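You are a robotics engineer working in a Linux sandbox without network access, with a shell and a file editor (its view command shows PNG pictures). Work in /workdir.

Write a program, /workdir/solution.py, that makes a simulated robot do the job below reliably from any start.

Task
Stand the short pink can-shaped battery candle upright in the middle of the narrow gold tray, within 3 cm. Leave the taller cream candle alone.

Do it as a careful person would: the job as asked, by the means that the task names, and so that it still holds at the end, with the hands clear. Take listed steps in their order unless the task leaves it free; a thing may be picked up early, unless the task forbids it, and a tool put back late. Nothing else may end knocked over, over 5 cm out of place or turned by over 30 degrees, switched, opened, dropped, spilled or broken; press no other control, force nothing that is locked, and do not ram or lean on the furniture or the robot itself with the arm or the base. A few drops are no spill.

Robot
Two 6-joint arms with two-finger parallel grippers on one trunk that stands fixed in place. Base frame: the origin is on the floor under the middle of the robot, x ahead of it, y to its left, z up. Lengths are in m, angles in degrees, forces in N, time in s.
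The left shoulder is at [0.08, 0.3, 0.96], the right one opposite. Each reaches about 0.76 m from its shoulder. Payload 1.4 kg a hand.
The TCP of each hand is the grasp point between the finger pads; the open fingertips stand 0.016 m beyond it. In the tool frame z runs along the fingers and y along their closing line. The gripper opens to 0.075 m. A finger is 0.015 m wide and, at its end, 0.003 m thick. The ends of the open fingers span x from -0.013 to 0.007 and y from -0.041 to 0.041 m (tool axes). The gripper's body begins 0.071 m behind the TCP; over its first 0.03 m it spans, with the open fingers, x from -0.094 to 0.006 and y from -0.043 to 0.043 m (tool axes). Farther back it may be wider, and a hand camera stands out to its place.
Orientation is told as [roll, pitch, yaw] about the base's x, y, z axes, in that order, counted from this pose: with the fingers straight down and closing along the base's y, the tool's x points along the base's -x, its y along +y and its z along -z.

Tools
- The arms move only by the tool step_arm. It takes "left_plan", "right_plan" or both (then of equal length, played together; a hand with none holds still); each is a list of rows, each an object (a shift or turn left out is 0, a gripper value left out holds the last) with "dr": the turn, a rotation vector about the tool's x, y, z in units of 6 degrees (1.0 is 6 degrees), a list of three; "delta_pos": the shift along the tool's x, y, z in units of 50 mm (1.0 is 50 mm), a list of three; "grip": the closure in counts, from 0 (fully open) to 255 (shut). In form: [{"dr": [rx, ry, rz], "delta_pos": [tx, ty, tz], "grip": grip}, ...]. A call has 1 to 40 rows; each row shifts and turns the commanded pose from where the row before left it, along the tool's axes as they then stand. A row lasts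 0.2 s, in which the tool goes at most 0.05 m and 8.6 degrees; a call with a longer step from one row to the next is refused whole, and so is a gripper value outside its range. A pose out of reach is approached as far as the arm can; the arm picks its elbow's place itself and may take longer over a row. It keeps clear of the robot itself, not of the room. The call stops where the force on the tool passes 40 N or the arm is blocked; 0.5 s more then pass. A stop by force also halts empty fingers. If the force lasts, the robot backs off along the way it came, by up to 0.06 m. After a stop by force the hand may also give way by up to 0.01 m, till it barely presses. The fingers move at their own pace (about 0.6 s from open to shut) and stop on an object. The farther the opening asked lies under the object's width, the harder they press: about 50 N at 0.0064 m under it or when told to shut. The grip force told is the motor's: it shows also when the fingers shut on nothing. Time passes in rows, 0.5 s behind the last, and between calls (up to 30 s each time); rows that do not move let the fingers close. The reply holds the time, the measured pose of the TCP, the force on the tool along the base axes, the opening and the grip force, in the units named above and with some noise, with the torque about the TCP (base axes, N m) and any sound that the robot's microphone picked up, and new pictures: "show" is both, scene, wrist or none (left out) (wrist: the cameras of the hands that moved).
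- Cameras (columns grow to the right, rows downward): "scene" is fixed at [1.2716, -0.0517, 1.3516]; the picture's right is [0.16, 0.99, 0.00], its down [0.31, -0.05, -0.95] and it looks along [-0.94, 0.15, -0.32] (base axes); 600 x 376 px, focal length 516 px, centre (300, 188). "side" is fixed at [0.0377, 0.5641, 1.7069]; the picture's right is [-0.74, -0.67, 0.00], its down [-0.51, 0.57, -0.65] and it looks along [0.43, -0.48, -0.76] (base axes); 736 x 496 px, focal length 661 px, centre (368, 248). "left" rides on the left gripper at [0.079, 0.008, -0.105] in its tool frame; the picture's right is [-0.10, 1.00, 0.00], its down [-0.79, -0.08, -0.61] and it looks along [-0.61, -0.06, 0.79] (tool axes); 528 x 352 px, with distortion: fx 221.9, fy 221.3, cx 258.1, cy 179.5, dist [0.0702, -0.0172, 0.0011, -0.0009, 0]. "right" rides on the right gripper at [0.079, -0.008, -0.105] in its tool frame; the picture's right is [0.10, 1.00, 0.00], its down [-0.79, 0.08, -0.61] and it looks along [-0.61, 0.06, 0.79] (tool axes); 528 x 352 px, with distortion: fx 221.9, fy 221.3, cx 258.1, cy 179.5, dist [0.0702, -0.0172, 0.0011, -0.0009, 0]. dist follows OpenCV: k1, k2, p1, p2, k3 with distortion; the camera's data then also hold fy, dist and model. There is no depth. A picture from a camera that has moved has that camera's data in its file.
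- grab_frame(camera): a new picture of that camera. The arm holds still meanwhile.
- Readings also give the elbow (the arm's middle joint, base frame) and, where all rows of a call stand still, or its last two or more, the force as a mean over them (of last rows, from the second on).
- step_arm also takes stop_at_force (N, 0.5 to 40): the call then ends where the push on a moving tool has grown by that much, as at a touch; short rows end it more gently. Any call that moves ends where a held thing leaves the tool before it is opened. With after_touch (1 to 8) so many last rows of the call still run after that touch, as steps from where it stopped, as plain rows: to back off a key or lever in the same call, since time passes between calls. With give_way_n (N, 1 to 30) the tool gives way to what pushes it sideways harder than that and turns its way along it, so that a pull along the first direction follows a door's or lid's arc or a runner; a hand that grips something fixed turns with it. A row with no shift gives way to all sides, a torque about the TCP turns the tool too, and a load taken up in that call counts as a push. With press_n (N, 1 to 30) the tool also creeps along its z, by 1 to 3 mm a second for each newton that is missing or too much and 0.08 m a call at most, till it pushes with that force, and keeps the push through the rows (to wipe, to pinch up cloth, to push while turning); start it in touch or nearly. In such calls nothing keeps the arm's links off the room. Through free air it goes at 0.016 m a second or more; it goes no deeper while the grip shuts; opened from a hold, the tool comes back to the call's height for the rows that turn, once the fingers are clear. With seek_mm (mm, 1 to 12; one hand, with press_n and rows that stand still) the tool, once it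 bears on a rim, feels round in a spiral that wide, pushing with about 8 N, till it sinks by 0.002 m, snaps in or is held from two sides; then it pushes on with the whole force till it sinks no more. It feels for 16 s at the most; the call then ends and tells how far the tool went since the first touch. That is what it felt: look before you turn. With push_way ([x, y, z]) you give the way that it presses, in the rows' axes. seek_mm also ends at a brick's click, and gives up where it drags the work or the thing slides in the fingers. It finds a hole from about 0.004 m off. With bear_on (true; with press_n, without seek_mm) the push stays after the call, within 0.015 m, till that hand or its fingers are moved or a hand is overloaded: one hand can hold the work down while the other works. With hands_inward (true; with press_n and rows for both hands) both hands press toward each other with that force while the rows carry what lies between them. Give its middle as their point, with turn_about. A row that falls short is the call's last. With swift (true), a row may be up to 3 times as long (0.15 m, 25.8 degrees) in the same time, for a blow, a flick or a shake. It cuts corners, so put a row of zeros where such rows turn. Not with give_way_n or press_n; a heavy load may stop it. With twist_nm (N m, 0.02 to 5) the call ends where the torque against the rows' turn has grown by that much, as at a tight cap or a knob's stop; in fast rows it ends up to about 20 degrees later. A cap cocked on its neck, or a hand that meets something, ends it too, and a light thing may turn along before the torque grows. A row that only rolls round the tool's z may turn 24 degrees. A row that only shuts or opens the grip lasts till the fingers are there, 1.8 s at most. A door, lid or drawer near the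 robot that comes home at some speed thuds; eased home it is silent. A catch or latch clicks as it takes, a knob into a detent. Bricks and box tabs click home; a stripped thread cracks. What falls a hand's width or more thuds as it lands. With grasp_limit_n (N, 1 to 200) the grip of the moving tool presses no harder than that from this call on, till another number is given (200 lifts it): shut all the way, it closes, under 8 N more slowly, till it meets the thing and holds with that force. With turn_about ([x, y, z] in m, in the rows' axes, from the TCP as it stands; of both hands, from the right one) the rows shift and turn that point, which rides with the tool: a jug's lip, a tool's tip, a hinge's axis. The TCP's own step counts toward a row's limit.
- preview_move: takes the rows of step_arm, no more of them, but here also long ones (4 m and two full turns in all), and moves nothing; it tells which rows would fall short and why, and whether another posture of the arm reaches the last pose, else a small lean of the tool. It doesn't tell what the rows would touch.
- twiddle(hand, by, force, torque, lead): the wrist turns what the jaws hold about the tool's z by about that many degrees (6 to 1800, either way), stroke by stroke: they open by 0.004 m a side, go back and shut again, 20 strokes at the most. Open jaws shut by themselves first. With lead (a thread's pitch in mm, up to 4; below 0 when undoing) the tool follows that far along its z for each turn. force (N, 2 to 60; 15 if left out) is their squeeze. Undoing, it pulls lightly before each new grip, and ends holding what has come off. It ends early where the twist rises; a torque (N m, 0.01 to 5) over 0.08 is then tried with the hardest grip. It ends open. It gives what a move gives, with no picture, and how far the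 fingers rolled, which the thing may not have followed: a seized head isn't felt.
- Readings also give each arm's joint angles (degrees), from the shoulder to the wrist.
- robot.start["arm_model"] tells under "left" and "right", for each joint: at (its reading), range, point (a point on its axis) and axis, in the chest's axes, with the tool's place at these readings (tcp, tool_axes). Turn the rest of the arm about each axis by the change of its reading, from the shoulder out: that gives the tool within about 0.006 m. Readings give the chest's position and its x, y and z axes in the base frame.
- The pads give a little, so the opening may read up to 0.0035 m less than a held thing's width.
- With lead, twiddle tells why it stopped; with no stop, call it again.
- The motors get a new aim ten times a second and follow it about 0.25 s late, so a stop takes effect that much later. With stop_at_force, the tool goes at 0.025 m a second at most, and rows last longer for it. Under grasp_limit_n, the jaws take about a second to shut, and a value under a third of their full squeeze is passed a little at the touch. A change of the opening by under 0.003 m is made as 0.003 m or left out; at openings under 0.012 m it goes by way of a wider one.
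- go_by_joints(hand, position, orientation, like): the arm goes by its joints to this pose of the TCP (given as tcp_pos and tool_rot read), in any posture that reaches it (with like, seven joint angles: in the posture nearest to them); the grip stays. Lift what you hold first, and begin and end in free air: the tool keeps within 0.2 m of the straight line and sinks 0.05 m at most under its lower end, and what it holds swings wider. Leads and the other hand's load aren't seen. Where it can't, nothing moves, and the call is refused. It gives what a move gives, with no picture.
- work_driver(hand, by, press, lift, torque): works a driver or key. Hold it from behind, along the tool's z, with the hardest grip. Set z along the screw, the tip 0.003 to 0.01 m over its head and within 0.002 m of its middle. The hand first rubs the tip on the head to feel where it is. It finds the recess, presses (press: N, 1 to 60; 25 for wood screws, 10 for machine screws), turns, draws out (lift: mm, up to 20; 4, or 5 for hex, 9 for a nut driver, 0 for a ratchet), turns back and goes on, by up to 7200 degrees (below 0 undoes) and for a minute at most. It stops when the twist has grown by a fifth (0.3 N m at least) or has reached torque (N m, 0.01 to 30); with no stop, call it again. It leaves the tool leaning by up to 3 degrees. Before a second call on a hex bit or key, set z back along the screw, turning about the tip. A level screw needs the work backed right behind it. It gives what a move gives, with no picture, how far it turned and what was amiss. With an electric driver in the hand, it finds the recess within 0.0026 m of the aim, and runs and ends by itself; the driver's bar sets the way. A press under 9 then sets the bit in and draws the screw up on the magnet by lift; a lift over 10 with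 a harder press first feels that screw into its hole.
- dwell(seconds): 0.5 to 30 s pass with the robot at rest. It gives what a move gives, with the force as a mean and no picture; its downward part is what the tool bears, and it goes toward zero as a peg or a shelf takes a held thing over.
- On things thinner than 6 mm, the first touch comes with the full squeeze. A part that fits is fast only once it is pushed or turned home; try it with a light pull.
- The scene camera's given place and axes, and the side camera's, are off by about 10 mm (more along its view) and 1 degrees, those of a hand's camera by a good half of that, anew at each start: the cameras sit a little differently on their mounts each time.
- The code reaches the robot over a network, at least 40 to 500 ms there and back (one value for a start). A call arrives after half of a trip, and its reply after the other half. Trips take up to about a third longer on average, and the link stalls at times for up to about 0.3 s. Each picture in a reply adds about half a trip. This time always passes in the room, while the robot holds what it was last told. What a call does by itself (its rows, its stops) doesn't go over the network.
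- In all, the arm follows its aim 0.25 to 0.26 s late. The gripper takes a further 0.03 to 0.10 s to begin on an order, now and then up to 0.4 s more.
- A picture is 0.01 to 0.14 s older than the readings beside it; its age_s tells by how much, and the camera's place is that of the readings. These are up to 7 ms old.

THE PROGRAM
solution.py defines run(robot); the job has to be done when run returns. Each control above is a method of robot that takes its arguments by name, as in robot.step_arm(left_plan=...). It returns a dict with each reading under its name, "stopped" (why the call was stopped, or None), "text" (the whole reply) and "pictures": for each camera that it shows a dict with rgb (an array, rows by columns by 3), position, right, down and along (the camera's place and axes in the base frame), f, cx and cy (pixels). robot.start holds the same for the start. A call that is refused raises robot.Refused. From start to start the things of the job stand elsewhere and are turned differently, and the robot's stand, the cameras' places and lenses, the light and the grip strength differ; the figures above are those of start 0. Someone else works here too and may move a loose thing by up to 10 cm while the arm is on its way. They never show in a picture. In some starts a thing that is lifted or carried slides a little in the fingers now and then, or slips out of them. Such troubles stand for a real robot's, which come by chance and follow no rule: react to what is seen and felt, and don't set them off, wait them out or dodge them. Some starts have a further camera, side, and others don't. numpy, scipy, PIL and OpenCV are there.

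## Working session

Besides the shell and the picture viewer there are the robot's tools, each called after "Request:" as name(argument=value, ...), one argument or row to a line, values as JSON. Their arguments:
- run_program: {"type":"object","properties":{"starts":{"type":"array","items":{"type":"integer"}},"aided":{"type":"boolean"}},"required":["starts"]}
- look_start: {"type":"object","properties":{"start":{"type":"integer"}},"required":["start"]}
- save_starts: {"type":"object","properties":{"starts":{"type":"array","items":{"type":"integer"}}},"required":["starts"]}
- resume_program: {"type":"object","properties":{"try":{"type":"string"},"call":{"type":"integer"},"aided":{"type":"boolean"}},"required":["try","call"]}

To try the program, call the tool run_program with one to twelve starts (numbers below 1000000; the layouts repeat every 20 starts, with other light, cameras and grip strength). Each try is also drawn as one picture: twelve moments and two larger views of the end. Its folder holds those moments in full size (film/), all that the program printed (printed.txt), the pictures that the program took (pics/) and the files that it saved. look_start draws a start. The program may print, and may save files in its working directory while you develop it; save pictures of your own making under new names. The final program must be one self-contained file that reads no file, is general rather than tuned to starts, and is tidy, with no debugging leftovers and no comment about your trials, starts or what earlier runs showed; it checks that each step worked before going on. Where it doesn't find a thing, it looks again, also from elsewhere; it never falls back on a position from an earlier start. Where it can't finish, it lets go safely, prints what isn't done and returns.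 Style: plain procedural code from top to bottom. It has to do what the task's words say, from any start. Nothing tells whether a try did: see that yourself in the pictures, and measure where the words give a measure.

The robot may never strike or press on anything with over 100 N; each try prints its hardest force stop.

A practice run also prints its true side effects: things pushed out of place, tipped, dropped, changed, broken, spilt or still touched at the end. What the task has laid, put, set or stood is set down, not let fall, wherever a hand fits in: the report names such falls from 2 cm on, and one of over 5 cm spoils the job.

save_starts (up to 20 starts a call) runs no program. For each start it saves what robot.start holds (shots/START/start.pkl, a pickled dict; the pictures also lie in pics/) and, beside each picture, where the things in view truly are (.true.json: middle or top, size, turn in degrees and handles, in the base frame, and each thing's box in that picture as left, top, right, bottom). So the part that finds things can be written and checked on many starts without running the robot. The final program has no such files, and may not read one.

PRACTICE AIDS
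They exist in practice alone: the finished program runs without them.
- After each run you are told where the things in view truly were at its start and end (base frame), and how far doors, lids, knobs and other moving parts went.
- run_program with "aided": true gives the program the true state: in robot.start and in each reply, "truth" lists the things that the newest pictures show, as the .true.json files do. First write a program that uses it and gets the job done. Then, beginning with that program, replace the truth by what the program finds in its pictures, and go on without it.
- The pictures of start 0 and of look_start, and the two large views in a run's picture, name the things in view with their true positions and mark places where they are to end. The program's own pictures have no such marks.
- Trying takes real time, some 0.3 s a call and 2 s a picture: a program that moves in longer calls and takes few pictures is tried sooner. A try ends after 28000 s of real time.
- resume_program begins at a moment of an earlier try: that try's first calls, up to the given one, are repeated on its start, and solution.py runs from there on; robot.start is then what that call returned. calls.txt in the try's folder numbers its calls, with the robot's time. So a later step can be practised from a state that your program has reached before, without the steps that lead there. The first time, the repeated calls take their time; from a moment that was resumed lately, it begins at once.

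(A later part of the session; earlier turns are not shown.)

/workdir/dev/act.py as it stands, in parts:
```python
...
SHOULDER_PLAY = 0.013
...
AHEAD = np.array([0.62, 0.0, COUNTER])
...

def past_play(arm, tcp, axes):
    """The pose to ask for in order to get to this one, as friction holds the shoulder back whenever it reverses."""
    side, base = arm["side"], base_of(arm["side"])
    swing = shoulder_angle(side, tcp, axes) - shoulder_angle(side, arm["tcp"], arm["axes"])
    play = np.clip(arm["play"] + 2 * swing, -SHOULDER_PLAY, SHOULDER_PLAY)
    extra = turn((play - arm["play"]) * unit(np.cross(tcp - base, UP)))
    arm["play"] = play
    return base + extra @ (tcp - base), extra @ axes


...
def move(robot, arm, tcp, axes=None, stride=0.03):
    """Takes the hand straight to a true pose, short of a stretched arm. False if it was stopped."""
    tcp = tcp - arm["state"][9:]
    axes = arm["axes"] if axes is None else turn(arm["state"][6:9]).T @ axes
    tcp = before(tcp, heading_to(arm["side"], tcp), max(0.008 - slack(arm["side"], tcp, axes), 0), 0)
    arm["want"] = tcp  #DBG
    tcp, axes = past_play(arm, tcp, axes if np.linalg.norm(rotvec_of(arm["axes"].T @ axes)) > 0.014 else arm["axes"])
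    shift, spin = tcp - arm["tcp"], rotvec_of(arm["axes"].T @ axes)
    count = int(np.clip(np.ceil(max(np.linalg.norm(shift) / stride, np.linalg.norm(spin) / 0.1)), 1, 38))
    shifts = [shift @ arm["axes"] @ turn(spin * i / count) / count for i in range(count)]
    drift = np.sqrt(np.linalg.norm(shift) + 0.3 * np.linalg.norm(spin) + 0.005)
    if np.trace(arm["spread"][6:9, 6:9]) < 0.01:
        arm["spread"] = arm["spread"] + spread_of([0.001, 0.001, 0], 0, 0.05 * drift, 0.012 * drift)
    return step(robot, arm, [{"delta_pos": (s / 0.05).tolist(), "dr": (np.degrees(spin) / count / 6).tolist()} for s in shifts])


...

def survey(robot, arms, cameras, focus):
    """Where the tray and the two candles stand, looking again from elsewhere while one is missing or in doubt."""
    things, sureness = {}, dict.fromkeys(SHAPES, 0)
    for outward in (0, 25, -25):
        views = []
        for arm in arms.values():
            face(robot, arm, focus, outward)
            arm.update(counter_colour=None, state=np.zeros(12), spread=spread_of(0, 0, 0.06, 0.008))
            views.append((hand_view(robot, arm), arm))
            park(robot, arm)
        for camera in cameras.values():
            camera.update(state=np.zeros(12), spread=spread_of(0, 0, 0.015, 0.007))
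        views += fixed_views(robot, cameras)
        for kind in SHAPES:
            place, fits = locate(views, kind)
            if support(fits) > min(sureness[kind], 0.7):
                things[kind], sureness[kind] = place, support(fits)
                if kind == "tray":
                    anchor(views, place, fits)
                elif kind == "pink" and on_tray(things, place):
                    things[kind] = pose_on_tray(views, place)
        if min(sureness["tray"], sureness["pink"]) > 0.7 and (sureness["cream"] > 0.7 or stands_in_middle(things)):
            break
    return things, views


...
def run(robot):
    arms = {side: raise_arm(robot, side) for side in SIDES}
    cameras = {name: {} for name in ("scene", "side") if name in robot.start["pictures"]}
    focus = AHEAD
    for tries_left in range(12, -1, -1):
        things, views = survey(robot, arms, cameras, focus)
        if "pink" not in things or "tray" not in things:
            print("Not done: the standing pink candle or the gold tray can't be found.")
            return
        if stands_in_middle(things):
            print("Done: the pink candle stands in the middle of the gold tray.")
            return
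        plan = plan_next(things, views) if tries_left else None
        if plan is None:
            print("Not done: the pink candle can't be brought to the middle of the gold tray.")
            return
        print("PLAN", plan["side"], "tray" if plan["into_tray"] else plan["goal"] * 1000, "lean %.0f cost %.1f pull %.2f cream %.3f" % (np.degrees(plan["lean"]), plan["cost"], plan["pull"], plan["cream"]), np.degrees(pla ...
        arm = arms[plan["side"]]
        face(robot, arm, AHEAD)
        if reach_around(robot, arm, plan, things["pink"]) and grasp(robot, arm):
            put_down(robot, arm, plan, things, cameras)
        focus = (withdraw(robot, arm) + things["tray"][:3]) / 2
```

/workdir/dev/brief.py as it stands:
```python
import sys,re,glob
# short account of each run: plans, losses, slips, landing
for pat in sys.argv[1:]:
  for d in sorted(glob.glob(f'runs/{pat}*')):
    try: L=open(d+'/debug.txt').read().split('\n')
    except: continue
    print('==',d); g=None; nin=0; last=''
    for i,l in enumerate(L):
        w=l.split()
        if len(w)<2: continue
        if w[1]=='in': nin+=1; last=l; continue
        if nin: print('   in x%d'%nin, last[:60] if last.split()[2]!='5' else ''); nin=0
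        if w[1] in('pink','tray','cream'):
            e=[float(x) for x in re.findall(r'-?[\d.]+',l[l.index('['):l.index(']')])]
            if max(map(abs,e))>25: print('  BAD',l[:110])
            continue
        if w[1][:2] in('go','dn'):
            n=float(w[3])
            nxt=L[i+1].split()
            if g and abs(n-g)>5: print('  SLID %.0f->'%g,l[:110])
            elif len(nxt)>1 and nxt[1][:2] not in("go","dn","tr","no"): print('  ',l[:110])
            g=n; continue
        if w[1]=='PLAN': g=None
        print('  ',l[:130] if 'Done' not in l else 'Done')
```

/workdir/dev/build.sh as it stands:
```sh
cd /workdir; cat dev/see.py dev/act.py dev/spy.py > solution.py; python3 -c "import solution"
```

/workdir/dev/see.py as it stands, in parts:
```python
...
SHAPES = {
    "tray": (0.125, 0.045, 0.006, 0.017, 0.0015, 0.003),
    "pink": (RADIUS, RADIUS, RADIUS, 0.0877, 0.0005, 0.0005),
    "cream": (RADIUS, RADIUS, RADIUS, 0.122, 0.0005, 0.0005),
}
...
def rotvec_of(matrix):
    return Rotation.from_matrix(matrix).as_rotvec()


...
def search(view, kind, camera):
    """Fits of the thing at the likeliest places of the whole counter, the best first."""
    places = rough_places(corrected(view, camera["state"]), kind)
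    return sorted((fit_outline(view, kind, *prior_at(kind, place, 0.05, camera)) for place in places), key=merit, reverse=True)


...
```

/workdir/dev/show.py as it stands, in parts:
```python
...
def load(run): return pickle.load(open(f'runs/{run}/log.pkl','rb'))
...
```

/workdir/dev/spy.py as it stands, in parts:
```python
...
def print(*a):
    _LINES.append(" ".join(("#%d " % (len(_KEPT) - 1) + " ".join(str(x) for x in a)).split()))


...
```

Request:
run_program(
  starts=[110,130,144,122,135,132],
  aided=true,
)

```text
start 110: the program ran to its end; ended at 146 s after 112 calls; force stops 0; side effects: none; picture: runs/017_start110/film.png
truly, at the start (base frame, m): battery candle middle [0.603, -0.081, 0.976], turned -133.0 degrees; candle tray top [0.685, 0.132, 0.924], turned 104.0 degrees; battery candle middle [0.68, -0.193, 0.993], turned -90.0 degrees; pink candle button middle [0.592, -0.071, 1.01], slid to -0.0 (shut 0.0, open 0.002); cream candle button middle [0.665, -0.193, 1.045], slid to -0.0 (shut 0.0, open 0.002); gold candle tray middle [0.685, 0.132, 0.929], turned 104.0 degrees
truly, at the end (base frame, m): battery candle middle [0.686, 0.134, 0.98], turned -117.0 degrees; candle tray top [0.685, 0.132, 0.924], turned 104.0 degrees
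truly, parts that move: pink candle button slides from 0 (shut) to 2 (open) mm: -0 at the start, -0 to -0 on the way, -0 at the end; cream candle button slides from 0 (shut) to 2 (open) mm: -0 at the start, -0 to -0 on the way, -0 at the end; purple gift box lid turns from 0 (shut) to 115 (open) degrees: 0.1 at the start, 0.1 to 0.1 on the way, 0.1 at the end
#87 Done: the pink candle stands in the middle of the gold tray.

start 130: the program ran to its end; ended at 137 s after 79 calls; force stops 0; side effects: none; picture: runs/017_start130/film.png
truly, at the start (base frame, m): battery candle middle [0.603, -0.081, 0.976], turned -133.0 degrees; candle tray top [0.685, 0.132, 0.924], turned 104.0 degrees; battery candle middle [0.68, -0.193, 0.993], turned -90.0 degrees; pink candle button middle [0.592, -0.071, 1.01], slid to -0.0 (shut 0.0, open 0.002); cream candle button middle [0.665, -0.193, 1.045], slid to -0.0 (shut 0.0, open 0.002); gold candle tray middle [0.685, 0.132, 0.929], turned 104.0 degrees
truly, at the end (base frame, m): battery candle middle [0.686, 0.134, 0.98], turned -112.0 degrees; candle tray top [0.685, 0.132, 0.924], turned 104.0 degrees
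truly, parts that move: pink candle button slides from 0 (shut) to 2 (open) mm: -0 at the start, -0 to -0 on the way, -0 at the end; cream candle button slides from 0 (shut) to 2 (open) mm: -0 at the start, -0 to -0 on the way, -0 at the end; purple gift box lid turns from 0 (shut) to 115 (open) degrees: 0.1 at the start, 0.1 to 0.1 on the way, 0.1 at the end
#63 Done: the pink candle stands in the middle of the gold tray.

start 144: the program ran to its end; ended at 174 s after 113 calls; force stops 0; side effects: none; picture: runs/017_start144/film.png
truly, at the start (base frame, m): battery candle middle [0.603, -0.078, 0.976], turned 114.0 degrees; candle tray top [0.676, 0.103, 0.924], turned 35.0 degrees; gold candle tray middle [0.676, 0.103, 0.929], turned 35.0 degrees; pink candle button middle [0.617, -0.072, 1.01], slid to -0.0 (shut 0.0, open 0.002); battery candle middle [0.73, -0.349, 0.993], turned -90.0 degrees; cream candle button middle [0.715, -0.349, 1.045], slid to -0.0 (shut 0.0, open 0.002)
truly, at the end (base frame, m): battery candle middle [0.677, 0.105, 0.98], turned 125.0 degrees; candle tray top [0.675, 0.105, 0.924], turned 34.0 degrees; cream candle button middle [0.715, -0.349, 1.045], slid to -0.0 (shut 0.0, open 0.002)
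truly, parts that move: pink candle button slides from 0 (shut) to 2 (open) mm: -0 at the start, -0 to -0 on the way, -0 at the end; cream candle button slides from 0 (shut) to 2 (open) mm: -0 at the start, -0 to -0 on the way, -0 at the end; purple gift box lid turns from 0 (shut) to 115 (open) degrees: 0.1 at the start, 0.1 to 0.1 on the way, 0.1 at the end
#85 Done: the pink candle stands in the middle of the gold tray.

start 122: the program ran to its end; ended at 198 s after 142 calls; force stops 0; side effects: none; picture: runs/017_start122/film.png
truly, at the start (base frame, m): battery candle middle [0.59, -0.124, 0.976], turned 134.0 degrees; candle tray top [0.581, 0.115, 0.924], turned -69.0 degrees; gold candle tray middle [0.581, 0.115, 0.929], turned -69.0 degrees; battery candle middle [0.63, -0.369, 0.993], turned -90.0 degrees; cream candle button middle [0.615, -0.369, 1.045], slid to -0.0 (shut 0.0, open 0.002); pink candle button middle [0.601, -0.114, 1.01], slid to -0.0 (shut 0.0, open 0.002)
truly, at the end (base frame, m): battery candle middle [0.58, 0.116, 0.98], turned 162.0 degrees; candle tray top [0.581, 0.115, 0.924], turned -69.0 degrees; cream candle button middle [0.615, -0.369, 1.045], slid to -0.0 (shut 0.0, open 0.002); battery candle middle [0.63, -0.369, 0.993], turned -90.0 degrees; pink candle button middle [0.585, 0.131, 1.014], slid to -0.0 (shut 0.0, open 0.002)
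truly, parts that move: cream candle button slides from 0 (shut) to 2 (open) mm: -0 at the start, -0 to -0 on the way, -0 at the end; pink candle button slides from 0 (shut) to 2 (open) mm: -0 at the start, -0 to -0 on the way, -0 at the end; purple gift box lid turns from 0 (shut) to 115 (open) degrees: 0.1 at the start, 0.1 to 0.1 on the way, 0.1 at the end; spray bottle trigger turns from 0 (shut) to 20 (open) degrees: -0 at the start, -0 to -0 on the way, -0 at the end
#114 Done: the pink candle stands in the middle of the gold tray.

start 135: the program ran to its end; ended at 201 s after 137 calls; force stops 0; side effects: none; picture: runs/017_start135/film.png
truly, at the start (base frame, m): battery candle middle [0.358, -0.242, 0.976], turned 84.0 degrees; candle tray top [0.471, 0.204, 0.924], turned 123.0 degrees; cream candle button middle [0.433, -0.3, 1.045], slid to -0.0 (shut 0.0, open 0.002); pink candle button middle [0.373, -0.244, 1.01], slid to -0.0 (shut 0.0, open 0.002); battery candle middle [0.448, -0.3, 0.993], turned -90.0 degrees; gold candle tray middle [0.471, 0.204, 0.929], turned 123.0 degrees; sponge middle [0.67, -0.45, 0.936]
truly, at the end (base frame, m): battery candle middle [0.47, 0.208, 0.98], turned 123.0 degrees; candle tray top [0.471, 0.204, 0.924], turned 123.0 degrees; cream candle button middle [0.433, -0.3, 1.045], slid to -0.0 (shut 0.0, open 0.002); battery candle middle [0.448, -0.3, 0.993], turned -90.0 degrees; pink candle button middle [0.483, 0.216, 1.014], slid to -0.0 (shut 0.0, open 0.002); gold candle tray middle [0.471, 0.204, 0.929], turned 123.0 degrees; sponge middle [0.67, -0.45, 0.936]
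truly, parts that move: cream candle button slides from 0 (shut) to 2 (open) mm: -0 at the start, -0 to -0 on the way, -0 at the end; pink candle button slides from 0 (shut) to 2 (open) mm: -0 at the start, -0 to -0 on the way, -0 at the end; purple gift box lid turns from 0 (shut) to 115 (open) degrees: 0.1 at the start, 0.1 to 0.1 on the way, 0.1 at the end
#125 Done: the pink candle stands in the middle of the gold tray.

start 132: the program ran to its end; ended at 115 s after 71 calls; force stops 0; side effects: none; picture: runs/017_start132/film.png
truly, at the start (base frame, m): battery candle middle [0.593, -0.112, 0.976], turned 62.0 degrees; candle tray top [0.615, 0.079, 0.924], turned 82.0 degrees; battery candle middle [0.633, -0.3, 0.993], turned -90.0 degrees; cream candle button middle [0.618, -0.3, 1.045], slid to -0.0 (shut 0.0, open 0.002); pink candle button middle [0.606, -0.119, 1.01], slid to -0.0 (shut 0.0, open 0.002); gold candle tray middle [0.615, 0.079, 0.929], turned 82.0 degrees
truly, at the end (base frame, m): battery candle middle [0.615, 0.078, 0.98], turned 77.0 degrees; candle tray top [0.615, 0.079, 0.924], turned 82.0 degrees; cream candle button middle [0.618, -0.3, 1.045], slid to -0.0 (shut 0.0, open 0.002); battery candle middle [0.633, -0.3, 0.993], turned -90.0 degrees
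truly, parts that move: cream candle button slides from 0 (shut) to 2 (open) mm: -0 at the start, -0 to -0 on the way, -0 at the end; pink candle button slides from 0 (shut) to 2 (open) mm: -0 at the start, -0 to -0 on the way, -0 at the end; purple gift box lid turns from 0 (shut) to 115 (open) degrees: 0.1 at the start, 0.1 to 0.1 on the way, 0.1 at the end
#56 Done: the pink candle stands in the middle of the gold tray.
```

```bash
cd /workdir && python3 dev/brief.py 017; cat > dev/zs.py <<'EOF'
import sys,re,glob
for pat in sys.argv[1:]:
  for d in sorted(glob.glob(f'runs/{pat}*')):
    out=''
    for l in open(d+'/debug.txt'):
        w=l.split()
        if len(w)<2: continue
        if w[1]=='PLAN': out+='\n   '
        if w[1] in('go','dn') and 'true [' in l:
            t=[float(x) for x in l[l.index('true [')+6:].split(']')[0].split()]
            ze=re.search(r'ze (\S+)',l)
            out+=' %s%.0f'%('v' if w[1]=='dn' else '',t[2])+('(%+.0f)'%float(ze[1]) if ze and abs(float(ze[1]))>4 else '')
    print(d,out)
EOF
python3 dev/zs.py 017
```

```text
== runs/017_start110
   #11 PLAN left tray lean 59 cost 1.5 pull 0.03 cream 0.063 [0. 0.]
   in x7 
  SLID 63-> #22 go grip 92.3 h0.91 foot [-146.1 114.5 0.8] true [-144.3 117. 1. ] 0 m0.80 v0.31 u1.0 ze 2.8 w 70.3/48 q3 4
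   #38 PLAN left tray lean 58 cost 1.0 pull 0.00 cream 0.098 [0. 0.]
   in x7 
   #83 pose z 4.5 tilt [ 0.1 -0.5] 0 [1.5, 1.6, 1.9, 1.8]
   #87 off [0.5 2.8 0.5] true [1. 2. 4.]
   Done
== runs/017_start122
   #11 PLAN right [496. -28. 920.] lean 40 cost 0.0 pull 0.00 cream 0.144 [0. 0.]
   in x1 #12 in 0 [-12.9 -8.8 14.3] E [-0.7 3.9 -1.1] m0.95 v1.00 u0.
   #13 lost pink m0.35 v1.00 u4.5
   #25 PLAN right [500. -28. 920.] lean 52 cost 0.2 pull 0.00 cream 0.165 [0. 0.]
   in x7 
   #72 PLAN left tray lean 40 cost 0.0 pull 0.00 cream 0.264 [0. 0.]
   in x6 
   #110 pose z 4.3 tilt [0.2 1. ] 0 [1.6, 1.3, 1.7, 1.9]
   #114 off [-0.3 -0.3 0.3] true [-1. 1. 4.]
   Done
== runs/017_start130
   #11 PLAN left tray lean 59 cost 1.5 pull 0.03 cream 0.062 [0. 0.]
   in x8 
   #59 pose z 3.8 tilt [-0.5 -0.4] 0 [1.5, 1.6, 1.8, 1.8]
   #63 off [ 1.3 2.5 -0.2] true [1. 2. 4.]
   Done
== runs/017_start132
   #11 PLAN right tray lean 64 cost 2.6 pull 0.00 cream 0.086 [0. 0.]
   in x7 
   #52 pose z 4.1 tilt [-0.3 -0.2] 0 [1.6, 1.8, 1.8, 1.9]
   #56 off [ 1.1 -0. 0.1] true [ 0. -1. 4.]
   Done
== runs/017_start135
   #11 PLAN left tray lean 49 cost 0.0 pull 0.00 cream 0.034 [0. 0.]
   in x1 #12 in 0 [ 3.8 -3.3 8.3] E [1.2 1.8 2. ] m0.96 v1.00 u0.4 es
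   #13 lost pink m0.05 v1.00 u1.1
  BAD #25 cream [ 374.6 -161.7] support 0.54 rival 0.48 {3: 1.3, 0: 1.3}
   #37 !! 93.0 None ['right hand out of reach, approached as far as the arm can: row 10 (row 10: joint 4 at its end (1 is at the shou
   #49 PLAN left tray lean 54 cost 5.6 pull 0.00 cream 0.007 [0. 0.]
   in x10 
   #121 pose z 4.1 tilt [ 0.4 -0.3] 0 [1.9, 1.8, 1.7, 1.8]
   #125 off [-1. 3.2 0.1] true [-1. 4. 4.]
   Done
== runs/017_start144
   #11 PLAN left tray lean 62 cost 2.0 pull 0.00 cream 0.224 [0. 0.]
   in x9 
   #24 no tray 0.28198075662801536
   #26 go grip 68.3 h0.87 foot [-140.1 -77.1 22.9] true [-139.4 -80.9 22. ] 1 m0.94 v0.25 u0.3 ze -6.2 w 70.6/45 
   #26 !! 69.1 stopped in row 4 (left hand): the held thing left the tool; the commanded pose is now the measured one []
   #38 PLAN left tray lean 62 cost 2.0 pull 0.00 cream 0.250 [0. 0.]
   in x7 
   #81 pose z 5.7 tilt [-0.6 0.2] 0 [1.3, 1.6, 1.8, 1.8]
   #85 off [ 4.6 -0.6 1.7] true [2. 0. 4.]
   Done
runs/017_start110 
    8(-21) 1 v0(+5) v1(+5)
    13(-16) 26 29 32 29 30 32 25(-5) 28 v24 v17 v14 v9 v5 v5(+5)
runs/017_start122 
   
    16(-12) 26 28 29 27 27 27 v19 v13 v7 v4 v-0 v1(+6) v2(+6)
    20(-10) 30 27 31 29 29 33 30 v24 v14 v5 v5(+5)
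runs/017_start130 
    15(-14) 23(-5) 28 34 27 31 30 28 32 30 v14(-8) v15(+6) v15(+4) v6 v4 v4(+5)
runs/017_start132 
    11(-18) 27 29 27 26 28 29 30 28 v18 v13 v6 v4(+4)
runs/017_start135 
   
    14(-16) 26 27 14 20 19 19 29 32 27 30 30 30 31 29 v21 v16 v9 v6 v4 v5(+6)
runs/017_start144 
    8(-18) 22(-6)
    11(-18) 27 25 30 27 28 29 29 28 v20 v9 v8 v4 v4(+5)
```

```bash
cd /workdir && cut -c1-260 runs/017_start135/debug.txt | head -40
```

```text
#3 tray [15.4 13.6] support 2.01 rival 0.11 {3: 1.4, 2: 1.6, 1: 1.7, 0: 1.6}
#7 pink [11.7 16.5] support 2.12 rival 0.23 {3: 1.7, 2: 1.8, 0: 1.8}
#11 cream [13.5 20.9] support 1.40 rival 0.36 {3: 1.7, 2: 1.7, 0: 1.1}
#11 PLAN left tray lean 49 cost 0.0 pull 0.00 cream 0.034 [0. 0.]
#12 in 0 [ 3.8 -3.3 8.3] E [1.2 1.8 2. ] m0.96 v1.00 u0.4 est-true [-4.6 16.1 -0. ] ze -8.7 w 75.0/0 q3 65 F [-2 5 -4]
#13 lost pink m0.05 v1.00 u1.1
#17 tray [12.9 6.9] support 2.24 rival 0.00 {3: 1.4, 2: 1.6, 1: 1.7, 0: 1.8}
#21 pink [10.7 9.6] support 2.58 rival 0.19 {3: 2.0, 2: 1.7, 1: 1.5, 0: 1.7}
#25 cream [ 374.6 -161.7] support 0.54 rival 0.48 {3: 1.3, 0: 1.3}
#29 tray [13.8 9.5] support 2.46 rival 0.00 {3: 1.4, 2: 1.6, 1: 1.7, 0: 2.0}
#33 pink [8.8 9.8] support 2.75 rival 0.15 {3: 2.0, 2: 1.6, 1: 2.0, 0: 1.4}
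#37 cream [-2.2 8.9] support 0.61 rival 0.37 {2: 1.3, 1: 1.4}
#37 !! 93.0 None ['right hand out of reach, approached as far as the arm can: row 10 (row 10: joint 4 at its end (1 is at the shoulder); short by 0.021 m and 6.0 degrees)']
#41 tray [18.4 9.8] support 1.89 rival 0.16 {3: 1.4, 2: 1.6, 1: 1.8, 0: 1.4}
#45 pink [14.8 10.8] support 3.02 rival 0.04 {3: 2.0, 2: 1.6, 1: 1.9, 0: 1.7}
#49 cream [5.6 8.6] support 0.65 rival 0.34 {2: 1.3, 1: 1.5}
#49 PLAN left tray lean 54 cost 5.6 pull 0.00 cream 0.007 [0. 0.]
#50 in 0 [-2.5 -1.4 10.7] E [1.1 1.7 2. ] m0.96 v1.00 u0.4 est-true [ 1. 17.3 0.1] ze -9.1 w 75.0/0 q3 56 F [-6 8 -7]
#51 in 1 [ 0.1 2.4 -5.6] E [0.9 2. 2.1] m0.95 v1.00 u0.9 est-true [ 1.2 17.3 0.1] ze 8.7 w 75.0/0 q3 83 F [ 4 -5 2]
#52 in 2 [ 6.7 3.2 11.1] E [0.6 1.3 2.7] m1.00 v1.00 u0.9 est-true [ 1.9 18. 0.2] ze -9.4 w 75.0/0 q3 81 F [-5 8 -2]
#53 in 2 [-2.5 -1.7 -3.5] E [0.6 1.1 2.6] m1.00 v1.00 u0.3 est-true [ 1.9 18. 0.2] ze 3.8 w 75.0/0 q3 77 F [-5 4 -1]
#54 in 3 [-0.2 -2.8 0.4] E [0.5 0.9 1.6] m1.00 v1.00 u1.0 est-true [ 1.7 16.7 0.2] ze 0.0 w 75.0/0 q3 68 F [-4 6 -2]
#55 in 3 [-1. -2.7 -2.5] E [0.6 0.8 1.8] m1.00 v1.00 u0.3 est-true [ 1.7 16.8 0.2] ze 2.7 w 75.0/0 q3 67 F [-3 4 -2]
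#56 in 3 [-0.7 0.8 -2.3] E [0.6 0.7 1.8] m1.00 v1.00 u0.5 est-true [ 1.8 16.7 0.2] ze 2.8 w 75.0/0 q3 67 F [-1 1 0]
#57 in 4 [0.9 0.6 5.6] E [0.6 0.7 1.8] m0.95 v1.00 u0.3 est-true [ 1.7 16.7 0.2] ze -5.8 w 75.0/0 q3 64 F [-6 10 -3]
#58 in 4 [-1.1 1. -1.3] E [0.5 0.6 1.6] m0.96 v1.00 u0.6 est-true [ 1.8 16.9 0.2] ze 1.0 w 75.0/0 q3 61 F [-3 4 -1]
#59 in 5 [2. 1.7 0.5] E [0.5 0.7 2.1] m0.92 v1.00 u0.7 est-true [ 1.8 17.5 0.2] ze -0.0 w 75.0/0 q3 50 F [-5 7 -1]
#63 tray [18.5 10.3] support 0.84 rival 0.05 {1: 1.4, 0: 1.6}
#63 go grip 57.5 h0.90 foot [-336.2 271.8 12.9] true [-339.1 268.1 14. ] 3 unseen ze -15.8 w 70.8/47 q3 37 F [-8 13 -7]
#67 tray [18.5 10.3] support 0.84 rival 0.04 {1: 1.4, 0: 1.6}
#67 go grip 57.2 h0.91 foot [-318.5 261.8 28. ] true [-319.5 260.2 26. ] 1 unseen ze -1.1 w 70.8/47 q3 54 F [ 4 -6 0]
#71 tray [18.5 10.2] support 0.81 rival 0.00 {1: 1.4, 0: 1.5}
#71 go grip 57.5 h0.88 foot [-286.3 235.4 27.5] true [-286.7 233. 27. ] 1 unseen ze -1.0 w 70.8/46 q3 68 F [ 5 -7 0]
#75 tray [18.5 10.2] support 0.80 rival 0.05 {1: 1.4, 0: 1.5}
#75 go grip 60.3 h0.90 foot [-253.9 205.3 13. ] true [-252.2 204.8 14. ] 2 unseen ze 0.1 w 70.6/46 q3 82 F [ 4 -5 0]
#79 tray [18.5 10.2] support 0.77 rival 0.38 {1: 1.4, 0: 1.5}
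#79 go grip 60.0 h0.88 foot [-221.7 177.2 18.3] true [-220.9 175. 20. ] 1 unseen ze 1.8 w 70.6/46 q3 87 F [ 2 -4 -1]
#83 tray [18.5 10.4] support 0.77 rival 0.09 {1: 1.4, 0: 1.5}
#83 go grip 60.2 h0.84 foot [-185.4 149.8 17.5] true [-185.4 148.5 19. ] 1 unseen ze 0.9 w 70.6/46 q3 92 F [ 3 -4 -2]
#85 go grip 60.4 h0.84 foot [-145. 131.4 18.3] true [-147. 126.9 19. ] 1 m0.99 v0.25 u0.6 ze -0.2 w 70.6/46 q3 99 F [ 3 -3 -1]
```

View /workdir/runs/017_start135/film.png

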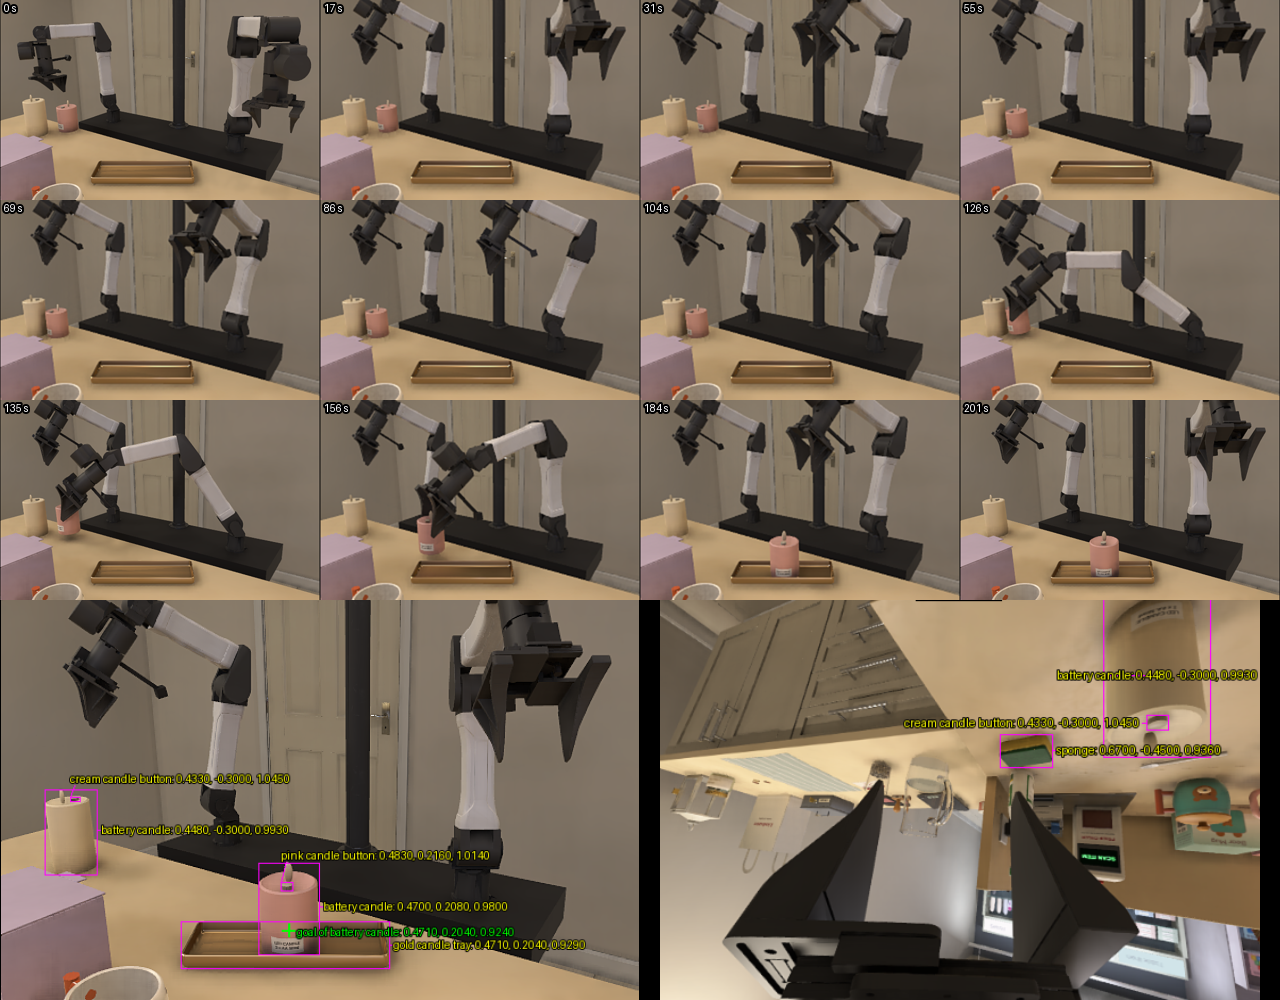

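```bash
cd /workdir && cat > dev/ins.py <<'EOF'
import sys,re,glob,numpy as np
np.set_printoptions(precision=1,suppress=True)
for pat in sys.argv[1:]:
  E={};N=[]
  for d in sorted(glob.glob(f'runs/{pat}*')):
    prev=None;n=0
    for l in open(d+'/debug.txt'):
        w=l.split()
        if len(w)<3: continue
        if w[1]=='PLAN': prev=None;n=0
        if w[1]=='in':
            n+=1
            e=[float(x) for x in l[l.index('[')+1:l.index(']')].split()]
            if w[2]!=prev: E.setdefault(w[2],[]).append(e)
            if w[2]=='5': N.append(n)
            prev=w[2]
  print(pat,'moves',np.mean(N))
  for k in sorted(E): print('  ',k,len(E[k]),np.mean(E[k],0),np.std(E[k],0),abs(np.array(E[k])).max(0))
EOF
python3 dev/ins.py 012 016 017; python3 - <<'EOF'
import pickle
st,c=pickle.load(open('/workdir/runs/017_start135/calls.pkl','rb'))
for kw,r in c[:45]:
    s=list(kw)[0][:-5]
    print(r['time'],s,len(kw[s+'_plan']),r[s+'_joint angles'],r[s+'_tcp_pos'], 'OUT' if 'reach' in r['text'] else '')
EOF
```

```text
012 moves 7.352941176470588
   0 19 [ 5.3 -4.3 -0.7] [6.2 4.1 3.7] [15.3 12.6  9.8]
   1 17 [-4.4 -1.4 -1.9] [2.5 3.2 5.7] [10.1  7.8 11.5]
   2 17 [ 3.4 -0.2  1.4] [2.8 4.  5.1] [ 7.8 10.9 10.3]
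   3 17 [-0.1 -0.9  0.4] [2.5 1.1 2.7] [4.9 2.9 5. ]
   4 17 [-0.1 -0.7  0.2] [1.1 0.9 0.9] [3.2 2.7 1.7]
   5 17 [-1.  -0.2  0.5] [1.4 0.7 1.7] [3.6 1.5 3.7]
016 moves 7.714285714285714
   0 9 [ 0.3 -3.5 -0.2] [5.3 3.6 2.5] [11.6  8.2  5.7]
   1 7 [-3.1 -2.2  2.5] [2.2 2.4 6.8] [7.3 6.6 9.4]
   2 7 [ 3.3  1.4 -3.6] [3.1 2.7 5.3] [ 6.2  4.2 10.2]
   3 7 [-0.7  1.  -0.3] [2.5 2.5 2.5] [3.4 5.7 4.4]
   4 7 [ 0.5 -0.4 -2.9] [0.8 0.5 5.2] [ 2.2  1.2 15.1]
   5 7 [-1.  -0.6  1.3] [0.6 0.7 1.7] [1.8 1.5 3.1]
017 moves 7.555555555555555
   0 11 [-5.4 -4.1  9.1] [5.  3.9 4.5] [14.7  8.8 14.3]
   1 9 [-1.5  0.8 -5.5] [2.3 3.2 2.6] [5.2 5.8 9.8]
   2 9 [4.5 1.7 7.9] [2.1 2.5 2.5] [ 7.5  5.7 11.1]
   3 9 [-0.2 -0.1  0.2] [1.  1.4 1.1] [2.7 2.8 2.2]
   4 9 [0.  0.  0.2] [0.6 0.7 2. ] [1.1 1.4 5.6]
   5 9 [-0.3 -0.3  0.3] [1.  1.1 0.5] [2.  2.  1.2]
1.0 left 2 [-36.2, 1.4, 0.0, 90.7, 87.5, 89.8, -35.9] [0.2381, 0.4614, 1.0341] 
3.8 left 11 [-42.0, -15.8, 0.0, 82.5, 81.8, 89.7, -0.4] [0.2367, 0.4583, 1.1382] 
5.3 left 4 [-32.0, -11.0, 0.0, 72.3, 79.3, 90.4, 0.2] [0.2921, 0.4461, 1.1758] 
6.3 right 2 [-36.2, 1.3, 0.0, 90.7, 87.5, 89.9, -35.9] [0.238, -0.4621, 1.0348] 
9.2 right 11 [-42.0, -15.8, 0.0, 81.7, 82.2, 89.8, -0.4] [0.2363, -0.4585, 1.1414] 
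10.6 right 4 [-31.9, -10.6, 0.0, 72.5, 79.3, 90.6, 0.7] [0.2931, -0.4465, 1.1734] 
13.6 left 12 [28.3, -12.7, 0.0, 71.3, 80.5, 90.5, 0.5] [0.293, 0.1756, 1.1858] 
17.2 left 12 [-30.9, -10.1, 0.0, 71.7, 79.6, 89.9, 0.2] [0.2981, 0.4418, 1.1745] 
20.2 right 12 [28.7, -14.1, 0.0, 73.4, 79.5, 91.1, 0.4] [0.2903, -0.1771, 1.1827] 
23.8 right 12 [-30.9, -9.3, 0.0, 71.2, 79.9, 89.4, -0.1] [0.3003, -0.4418, 1.1729] 
31.2 left 12 [26.6, -13.5, 0.0, 72.1, 79.8, 89.5, -0.9] [0.2947, 0.1817, 1.1868] 
34.2 left 12 [60.8, 16.8, 0.0, 64.7, 52.3, 88.7, 0.8] [0.287, -0.1145, 1.1095] 
36.2 left 4 [60.9, 17.9, 0.0, 81.7, 30.9, 88.7, 0.6] [0.303, -0.1446, 1.0401] 
38.1 left 3 [60.9, 17.9, 0.0, 81.7, 30.9, 88.8, 0.6] [0.3031, -0.1446, 1.04] 
40.8 left 10 [61.0, 10.8, 0.0, 85.3, 33.6, 88.8, 0.6] [0.2873, -0.1184, 1.066] 
42.6 left 6 [61.6, -6.0, 0.0, 96.1, 39.0, 89.0, 0.6] [0.2456, -0.0503, 1.0964] 
44.9 left 8 [28.0, -11.5, 0.0, 70.9, 80.9, 90.4, 0.0] [0.2966, 0.1752, 1.1819] 
47.9 left 12 [-31.9, -11.6, 0.0, 71.7, 80.4, 89.7, -0.7] [0.288, 0.4417, 1.1796] 
51.1 left 13 [36.3, -17.0, 0.0, 82.5, 81.8, 90.3, -0.1] [0.2491, 0.1624, 1.1428] 
54.8 left 13 [-31.3, -10.6, 0.0, 72.6, 79.8, 89.6, -0.5] [0.294, 0.4409, 1.1713] 
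58.4 right 15 [44.1, -16.9, 0.0, 78.9, 81.8, 90.7, 0.1] [0.232, -0.1361, 1.1605] 
62.5 right 15 [-30.4, -10.5, 0.0, 72.8, 79.4, 89.7, 0.2] [0.2977, -0.4384, 1.1708] 
69.1 left 9 [12.2, -17.7, 0.0, 80.7, 81.8, 90.3, 0.3] [0.2881, 0.2515, 1.1546] 
71.9 left 9 [-31.7, -10.5, 0.0, 73.3, 79.4, 90.2, -0.4] [0.2932, 0.4454, 1.1681] 
74.5 right 10 [18.7, -16.4, 0.0, 78.6, 81.6, 89.9, -0.1] [0.2881, -0.2229, 1.161] 
77.7 right 10 [-30.0, -9.4, 0.0, 71.2, 79.9, 90.3, 0.7] [0.3013, -0.44, 1.1737] 
86.0 left 18 [60.7, -18.4, 0.0, 82.5, 82.1, 90.3, -0.9] [0.1728, 0.1018, 1.1478] 
90.4 left 18 [-30.4, -10.8, 0.0, 72.8, 79.8, 90.0, 0.7] [0.2956, 0.4374, 1.1711] 
93.0 right 19 [12.2, -29.1, 0.0, 83.1, 87.2, 86.1, -6.0] [0.2255, -0.2572, 1.1686] OUT
96.1 right 10 [-32.1, -11.7, 0.0, 74.4, 79.5, 89.9, -0.8] [0.2878, -0.4433, 1.167] 
104.5 left 12 [26.9, -12.5, 0.0, 70.8, 80.7, 89.7, -0.2] [0.2951, 0.1795, 1.1869] 
107.5 left 12 [56.2, 23.3, 0.0, 55.7, 55.0, 89.3, 0.9] [0.3335, -0.1136, 1.1096] 
109.2 left 4 [56.6, 18.1, 0.0, 82.8, 24.4, 89.2, 0.7] [0.3466, -0.1393, 1.049] 
112.7 left 13 [56.0, 30.2, 0.0, 81.2, 14.8, 88.3, 0.3] [0.3746, -0.1764, 0.977] 
114.1 left 3 [55.4, 31.2, 0.0, 77.0, 16.9, 87.8, 0.0] [0.3837, -0.1808, 0.9919] 
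115.8 left 4 [55.7, 37.6, 0.0, 67.7, 20.8, 88.2, -0.1] [0.3947, -0.1996, 0.9854] 
117.0 left 2 [56.2, 37.5, 0.0, 67.2, 21.1, 89.8, 0.0] [0.3949, -0.2004, 0.9885] 
118.3 left 2 [56.6, 37.5, 0.0, 67.2, 21.1, 90.3, 0.0] [0.3917, -0.2024, 0.9888] 
119.8 left 3 [56.6, 40.7, 0.0, 63.5, 21.9, 90.4, 0.1] [0.3981, -0.2105, 0.9807] 
121.1 left 2 [56.5, 41.1, 0.0, 61.4, 23.4, 90.4, 0.1] [0.3996, -0.2121, 0.9873] 
122.7 left 4 [56.4, 47.8, 0.0, 50.2, 28.0, 90.4, 0.1] [0.4122, -0.2283, 0.986] 
124.4 left 3 [56.5, 48.5, 0.0, 48.7, 29.1, 90.5, 0.1] [0.4125, -0.2293, 0.9865] 
126.0 left 5 [56.4, 51.9, 0.0, 37.4, 39.6, 90.5, 0.1] [0.4105, -0.2253, 1.0002] 
130.3 left 6 [55.5, 41.8, 0.0, 53.8, 31.2, 91.0, 0.4] [0.4089, -0.2025, 1.0137] 
134.6 left 6 [52.9, 33.3, 0.0, 67.7, 25.9, 92.4, 1.6] [0.4158, -0.1617, 1.0135] 
```

```bash
cd /workdir && python3 - <<'EOF'
s=open('dev/act.py').read()
s=s.replace('''def past_play(arm, tcp, axes):
    """The pose to ask for in order to get to this one, as friction holds the shoulder back whenever it reverses."""''','''def past_play(arm, tcp, axes, slow):
    """The pose to ask for in order to get to this one: friction holds the shoulder back in a slow move."""''')
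s=s.replace('''    play = np.clip(arm["play"] + 2 * swing, -SHOULDER_PLAY, SHOULDER_PLAY)
''','''    play = slow * np.clip(arm["play"] + 2 * swing, -SHOULDER_PLAY, SHOULDER_PLAY)
''')
s=s.replace('''    tcp, axes = past_play(arm, tcp, axes if np.linalg.norm(rotvec_of(arm["axes"].T @ axes)) > 0.014 else arm["axes"])
''','''    if np.linalg.norm(rotvec_of(arm["axes"].T @ axes)) < 0.014:
        axes = arm["axes"]
    tcp, axes = past_play(arm, tcp, axes, stride < 0.015)
''')
s=s.replace('''def survey(robot, arms, cameras, focus):
    """Where the tray and the two candles stand, looking again from elsewhere while one is missing or in doubt."""
    things, sureness = {}, dict.fromkeys(SHAPES, 0)
''','''def survey(robot, arms, cameras, focus, earlier):
    """Where the tray and the two candles stand, looking again from elsewhere while one is missing or in doubt.

    The cream candle, which is only kept clear of, is taken to have stayed unless it is seen well elsewhere."""
    things = {"cream": earlier["cream"]} if "cream" in earlier else {}
    sureness = {kind: 0.6 * (kind in things) for kind in SHAPES}
''')
s=s.replace('''    focus = AHEAD
    for tries_left in range(12, -1, -1):
        things, views = survey(robot, arms, cameras, focus)
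''','''    things, focus = {}, AHEAD
    for tries_left in range(12, -1, -1):
        things, views = survey(robot, arms, cameras, focus, things)
''')
open('dev/act.py','w').write(s)
EOF
sh dev/build.sh
```

```text
(no output)
```

Request:
run_program(
  starts=[150,164,142,152,157,155,170,146],
  aided=true,
)

```text
start 150: the program ran to its end; ended at 128 s after 77 calls; force stops 0; side effects: none; picture: runs/018_start150/film.png
truly, at the start (base frame, m): battery candle middle [0.603, -0.081, 0.976], turned -133.0 degrees; candle tray top [0.685, 0.132, 0.924], turned 104.0 degrees; battery candle middle [0.68, -0.193, 0.993], turned -90.0 degrees; pink candle button middle [0.592, -0.071, 1.01], slid to -0.0 (shut 0.0, open 0.002); cream candle button middle [0.665, -0.193, 1.045], slid to -0.0 (shut 0.0, open 0.002); gold candle tray middle [0.685, 0.132, 0.929], turned 104.0 degrees
truly, at the end (base frame, m): battery candle middle [0.685, 0.135, 0.98], turned -113.0 degrees; candle tray top [0.685, 0.132, 0.924], turned 104.0 degrees
truly, parts that move: pink candle button slides from 0 (shut) to 2 (open) mm: -0 at the start, -0 to -0 on the way, -0 at the end; cream candle button slides from 0 (shut) to 2 (open) mm: -0 at the start, -0 to -0 on the way, -0 at the end; purple gift box lid turns from 0 (shut) to 115 (open) degrees: 0.1 at the start, 0.1 to 0.1 on the way, 0.1 at the end
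#62 Done: the pink candle stands in the middle of the gold tray.

start 164: the program ran to its end; ended at 164 s after 132 calls; force stops 0; side effects: none; picture: runs/018_start164/film.png
truly, at the start (base frame, m): battery candle middle [0.603, -0.078, 0.976], turned 114.0 degrees; candle tray top [0.676, 0.103, 0.924], turned 35.0 degrees; pink candle button middle [0.617, -0.072, 1.01], slid to -0.0 (shut 0.0, open 0.002); gold candle tray middle [0.676, 0.103, 0.929], turned 35.0 degrees; battery candle middle [0.73, -0.349, 0.993], turned -90.0 degrees; cream candle button middle [0.715, -0.349, 1.045], slid to -0.0 (shut 0.0, open 0.002)
truly, at the end (base frame, m): battery candle middle [0.676, 0.102, 0.98], turned 126.0 degrees; candle tray top [0.676, 0.103, 0.924], turned 35.0 degrees
truly, parts that move: pink candle button slides from 0 (shut) to 2 (open) mm: -0 at the start, -0 to -0 on the way, -0 at the end; cream candle button slides from 0 (shut) to 2 (open) mm: -0 at the start, -0 to -0 on the way, -0 at the end; purple gift box lid turns from 0 (shut) to 115 (open) degrees: 0.1 at the start, 0.1 to 0.1 on the way, 0.1 at the end
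#98 Done: the pink candle stands in the middle of the gold tray.

start 142: the program ran to its end; ended at 209 s after 140 calls; force stops 0; side effects: none; picture: runs/018_start142/film.png
truly, at the start (base frame, m): battery candle middle [0.59, -0.124, 0.976], turned 134.0 degrees; candle tray top [0.581, 0.115, 0.924], turned -69.0 degrees; gold candle tray middle [0.581, 0.115, 0.929], turned -69.0 degrees; battery candle middle [0.63, -0.369, 0.993], turned -90.0 degrees; cream candle button middle [0.615, -0.369, 1.045], slid to -0.0 (shut 0.0, open 0.002); pink candle button middle [0.601, -0.114, 1.01], slid to -0.0 (shut 0.0, open 0.002)
truly, at the end (base frame, m): battery candle middle [0.584, 0.113, 0.98], turned 171.0 degrees; candle tray top [0.581, 0.115, 0.924], turned -69.0 degrees; cream candle button middle [0.615, -0.369, 1.045], slid to -0.0 (shut 0.0, open 0.002); battery candle middle [0.63, -0.369, 0.993], turned -90.0 degrees
truly, parts that move: cream candle button slides from 0 (shut) to 2 (open) mm: -0 at the start, -0 to -0 on the way, -0 at the end; pink candle button slides from 0 (shut) to 2 (open) mm: -0 at the start, -0 to -0 on the way, -0 at the end; purple gift box lid turns from 0 (shut) to 115 (open) degrees: 0.1 at the start, 0.1 to 0.1 on the way, 0.1 at the end; spray bottle trigger turns from 0 (shut) to 20 (open) degrees: -0 at the start, -0 to -0 on the way, -0 at the end
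#110 Done: the pink candle stands in the middle of the gold tray.

start 152: the program ran to its end; ended at 154 s after 101 calls; force stops 0; side effects: none; picture: runs/018_start152/film.png
truly, at the start (base frame, m): battery candle middle [0.593, -0.112, 0.976], turned 62.0 degrees; candle tray top [0.615, 0.079, 0.924], turned 82.0 degrees; battery candle middle [0.633, -0.3, 0.993], turned -90.0 degrees; cream candle button middle [0.618, -0.3, 1.045], slid to -0.0 (shut 0.0, open 0.002); pink candle button middle [0.606, -0.119, 1.01], slid to -0.0 (shut 0.0, open 0.002); gold candle tray middle [0.615, 0.079, 0.929], turned 82.0 degrees
truly, at the end (base frame, m): battery candle middle [0.618, 0.085, 0.98], turned 101.0 degrees; candle tray top [0.615, 0.079, 0.924], turned 82.0 degrees; cream candle button middle [0.618, -0.3, 1.045], slid to -0.0 (shut 0.0, open 0.002); battery candle middle [0.633, -0.3, 0.993], turned -90.0 degrees
truly, parts that move: cream candle button slides from 0 (shut) to 2 (open) mm: -0 at the start, -0 to -0 on the way, -0 at the end; pink candle button slides from 0 (shut) to 2 (open) mm: -0 at the start, -0 to -0 on the way, -0 at the end; purple gift box lid turns from 0 (shut) to 115 (open) degrees: 0.1 at the start, 0.1 to 0.1 on the way, 0.1 at the end
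#81 Done: the pink candle stands in the middle of the gold tray.

start 157: the program ran to its end; ended at 122 s after 79 calls; force stops 0; side effects: none; picture: runs/018_start157/film.png
truly, at the start (base frame, m): battery candle middle [0.627, -0.185, 0.976], turned -5.0 degrees; candle tray top [0.615, 0.042, 0.924], turned -83.0 degrees; pink candle button middle [0.626, -0.2, 1.01], slid to -0.0 (shut 0.0, open 0.002); battery candle middle [0.68, -0.394, 0.993], turned -90.0 degrees; cream candle button middle [0.665, -0.394, 1.045], slid to -0.0 (shut 0.0, open 0.002); gold candle tray middle [0.615, 0.042, 0.929], turned -83.0 degrees
truly, at the end (base frame, m): battery candle middle [0.615, 0.041, 0.98], turned 14.0 degrees; candle tray top [0.615, 0.042, 0.924], turned -83.0 degrees; cream candle button middle [0.665, -0.394, 1.045], slid to -0.0 (shut 0.0, open 0.002); battery candle middle [0.68, -0.394, 0.993], turned -90.0 degrees
truly, parts that move: pink candle button slides from 0 (shut) to 2 (open) mm: -0 at the start, -0 to -0 on the way, -0 at the end; cream candle button slides from 0 (shut) to 2 (open) mm: -0 at the start, -0 to -0 on the way, -0 at the end; purple gift box lid turns from 0 (shut) to 115 (open) degrees: 0.1 at the start, 0.1 to 0.1 on the way, 0.1 at the end
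#62 Done: the pink candle stands in the middle of the gold tray.

start 155: the program ran to its end; ended at 123 s after 97 calls; force stops 0; side effects: none; picture: runs/018_start155/film.png
truly, at the start (base frame, m): battery candle middle [0.358, -0.242, 0.976], turned 84.0 degrees; candle tray top [0.471, 0.204, 0.924], turned 123.0 degrees; cream candle button middle [0.433, -0.3, 1.045], slid to -0.0 (shut 0.0, open 0.002); pink candle button middle [0.373, -0.244, 1.01], slid to -0.0 (shut 0.0, open 0.002); battery candle middle [0.448, -0.3, 0.993], turned -90.0 degrees; gold candle tray middle [0.471, 0.204, 0.929], turned 123.0 degrees; sponge middle [0.67, -0.45, 0.936]
truly, at the end (base frame, m): battery candle middle [0.473, 0.208, 0.98], turned 137.0 degrees; candle tray top [0.471, 0.204, 0.924], turned 123.0 degrees; cream candle button middle [0.433, -0.3, 1.045], slid to -0.0 (shut 0.0, open 0.002); battery candle middle [0.448, -0.3, 0.993], turned -90.0 degrees; pink candle button middle [0.483, 0.219, 1.014], slid to -0.0 (shut 0.0, open 0.002); gold candle tray middle [0.471, 0.204, 0.929], turned 123.0 degrees; sponge middle [0.67, -0.45, 0.936]
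truly, parts that move: cream candle button slides from 0 (shut) to 2 (open) mm: -0 at the start, -0 to -0 on the way, -0 at the end; pink candle button slides from 0 (shut) to 2 (open) mm: -0 at the start, -0 to -0 on the way, -0 at the end; purple gift box lid turns from 0 (shut) to 115 (open) degrees: 0.1 at the start, 0.1 to 0.1 on the way, 0.1 at the end
#83 Done: the pink candle stands in the middle of the gold tray.

start 170: the program ran to its end; ended at 115 s after 85 calls; force stops 0; side effects: none; picture: runs/018_start170/film.png
truly, at the start (base frame, m): battery candle middle [0.603, -0.081, 0.976], turned -133.0 degrees; candle tray top [0.685, 0.132, 0.924], turned 104.0 degrees; battery candle middle [0.68, -0.193, 0.993], turned -90.0 degrees; pink candle button middle [0.592, -0.071, 1.01], slid to -0.0 (shut 0.0, open 0.002); cream candle button middle [0.665, -0.193, 1.045], slid to -0.0 (shut 0.0, open 0.002); gold candle tray middle [0.685, 0.132, 0.929], turned 104.0 degrees
truly, at the end (base frame, m): battery candle middle [0.684, 0.136, 0.98], turned -113.0 degrees; candle tray top [0.685, 0.132, 0.924], turned 104.0 degrees
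truly, parts that move: pink candle button slides from 0 (shut) to 2 (open) mm: -0 at the start, -0 to -0 on the way, -0 at the end; cream candle button slides from 0 (shut) to 2 (open) mm: -0 at the start, -0 to -0 on the way, -0 at the end; purple gift box lid turns from 0 (shut) to 115 (open) degrees: 0.1 at the start, 0.1 to 0.1 on the way, 0.1 at the end
#69 Done: the pink candle stands in the middle of the gold tray.

start 146: the program ran to its end; ended at 120 s after 85 calls; force stops 0; side effects: none; picture: runs/018_start146/film.png
truly, at the start (base frame, m): battery candle middle [0.551, -0.119, 0.976], turned 172.0 degrees; candle tray top [0.542, 0.08, 0.924], turned 53.0 degrees; battery candle middle [0.574, -0.25, 0.993], turned -90.0 degrees; cream candle button middle [0.559, -0.25, 1.045], slid to -0.0 (shut 0.0, open 0.002); gold candle tray middle [0.542, 0.08, 0.929], turned 53.0 degrees; pink candle button middle [0.553, -0.104, 1.01], slid to -0.0 (shut 0.0, open 0.002)
truly, at the end (base frame, m): battery candle middle [0.542, 0.08, 0.98], turned -171.0 degrees; candle tray top [0.542, 0.08, 0.924], turned 53.0 degrees; cream candle button middle [0.559, -0.25, 1.045], slid to -0.0 (shut 0.0, open 0.002); battery candle middle [0.574, -0.25, 0.993], turned -90.0 degrees
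truly, parts that move: cream candle button slides from 0 (shut) to 2 (open) mm: -0 at the start, -0 to -0 on the way, -0 at the end; pink candle button slides from 0 (shut) to 2 (open) mm: -0 at the start, -0 to -0 on the way, -0 at the end; purple gift box lid turns from 0 (shut) to 115 (open) degrees: 0.1 at the start, 0.1 to 0.1 on the way, 0.1 at the end
#66 Done: the pink candle stands in the middle of the gold tray.
```

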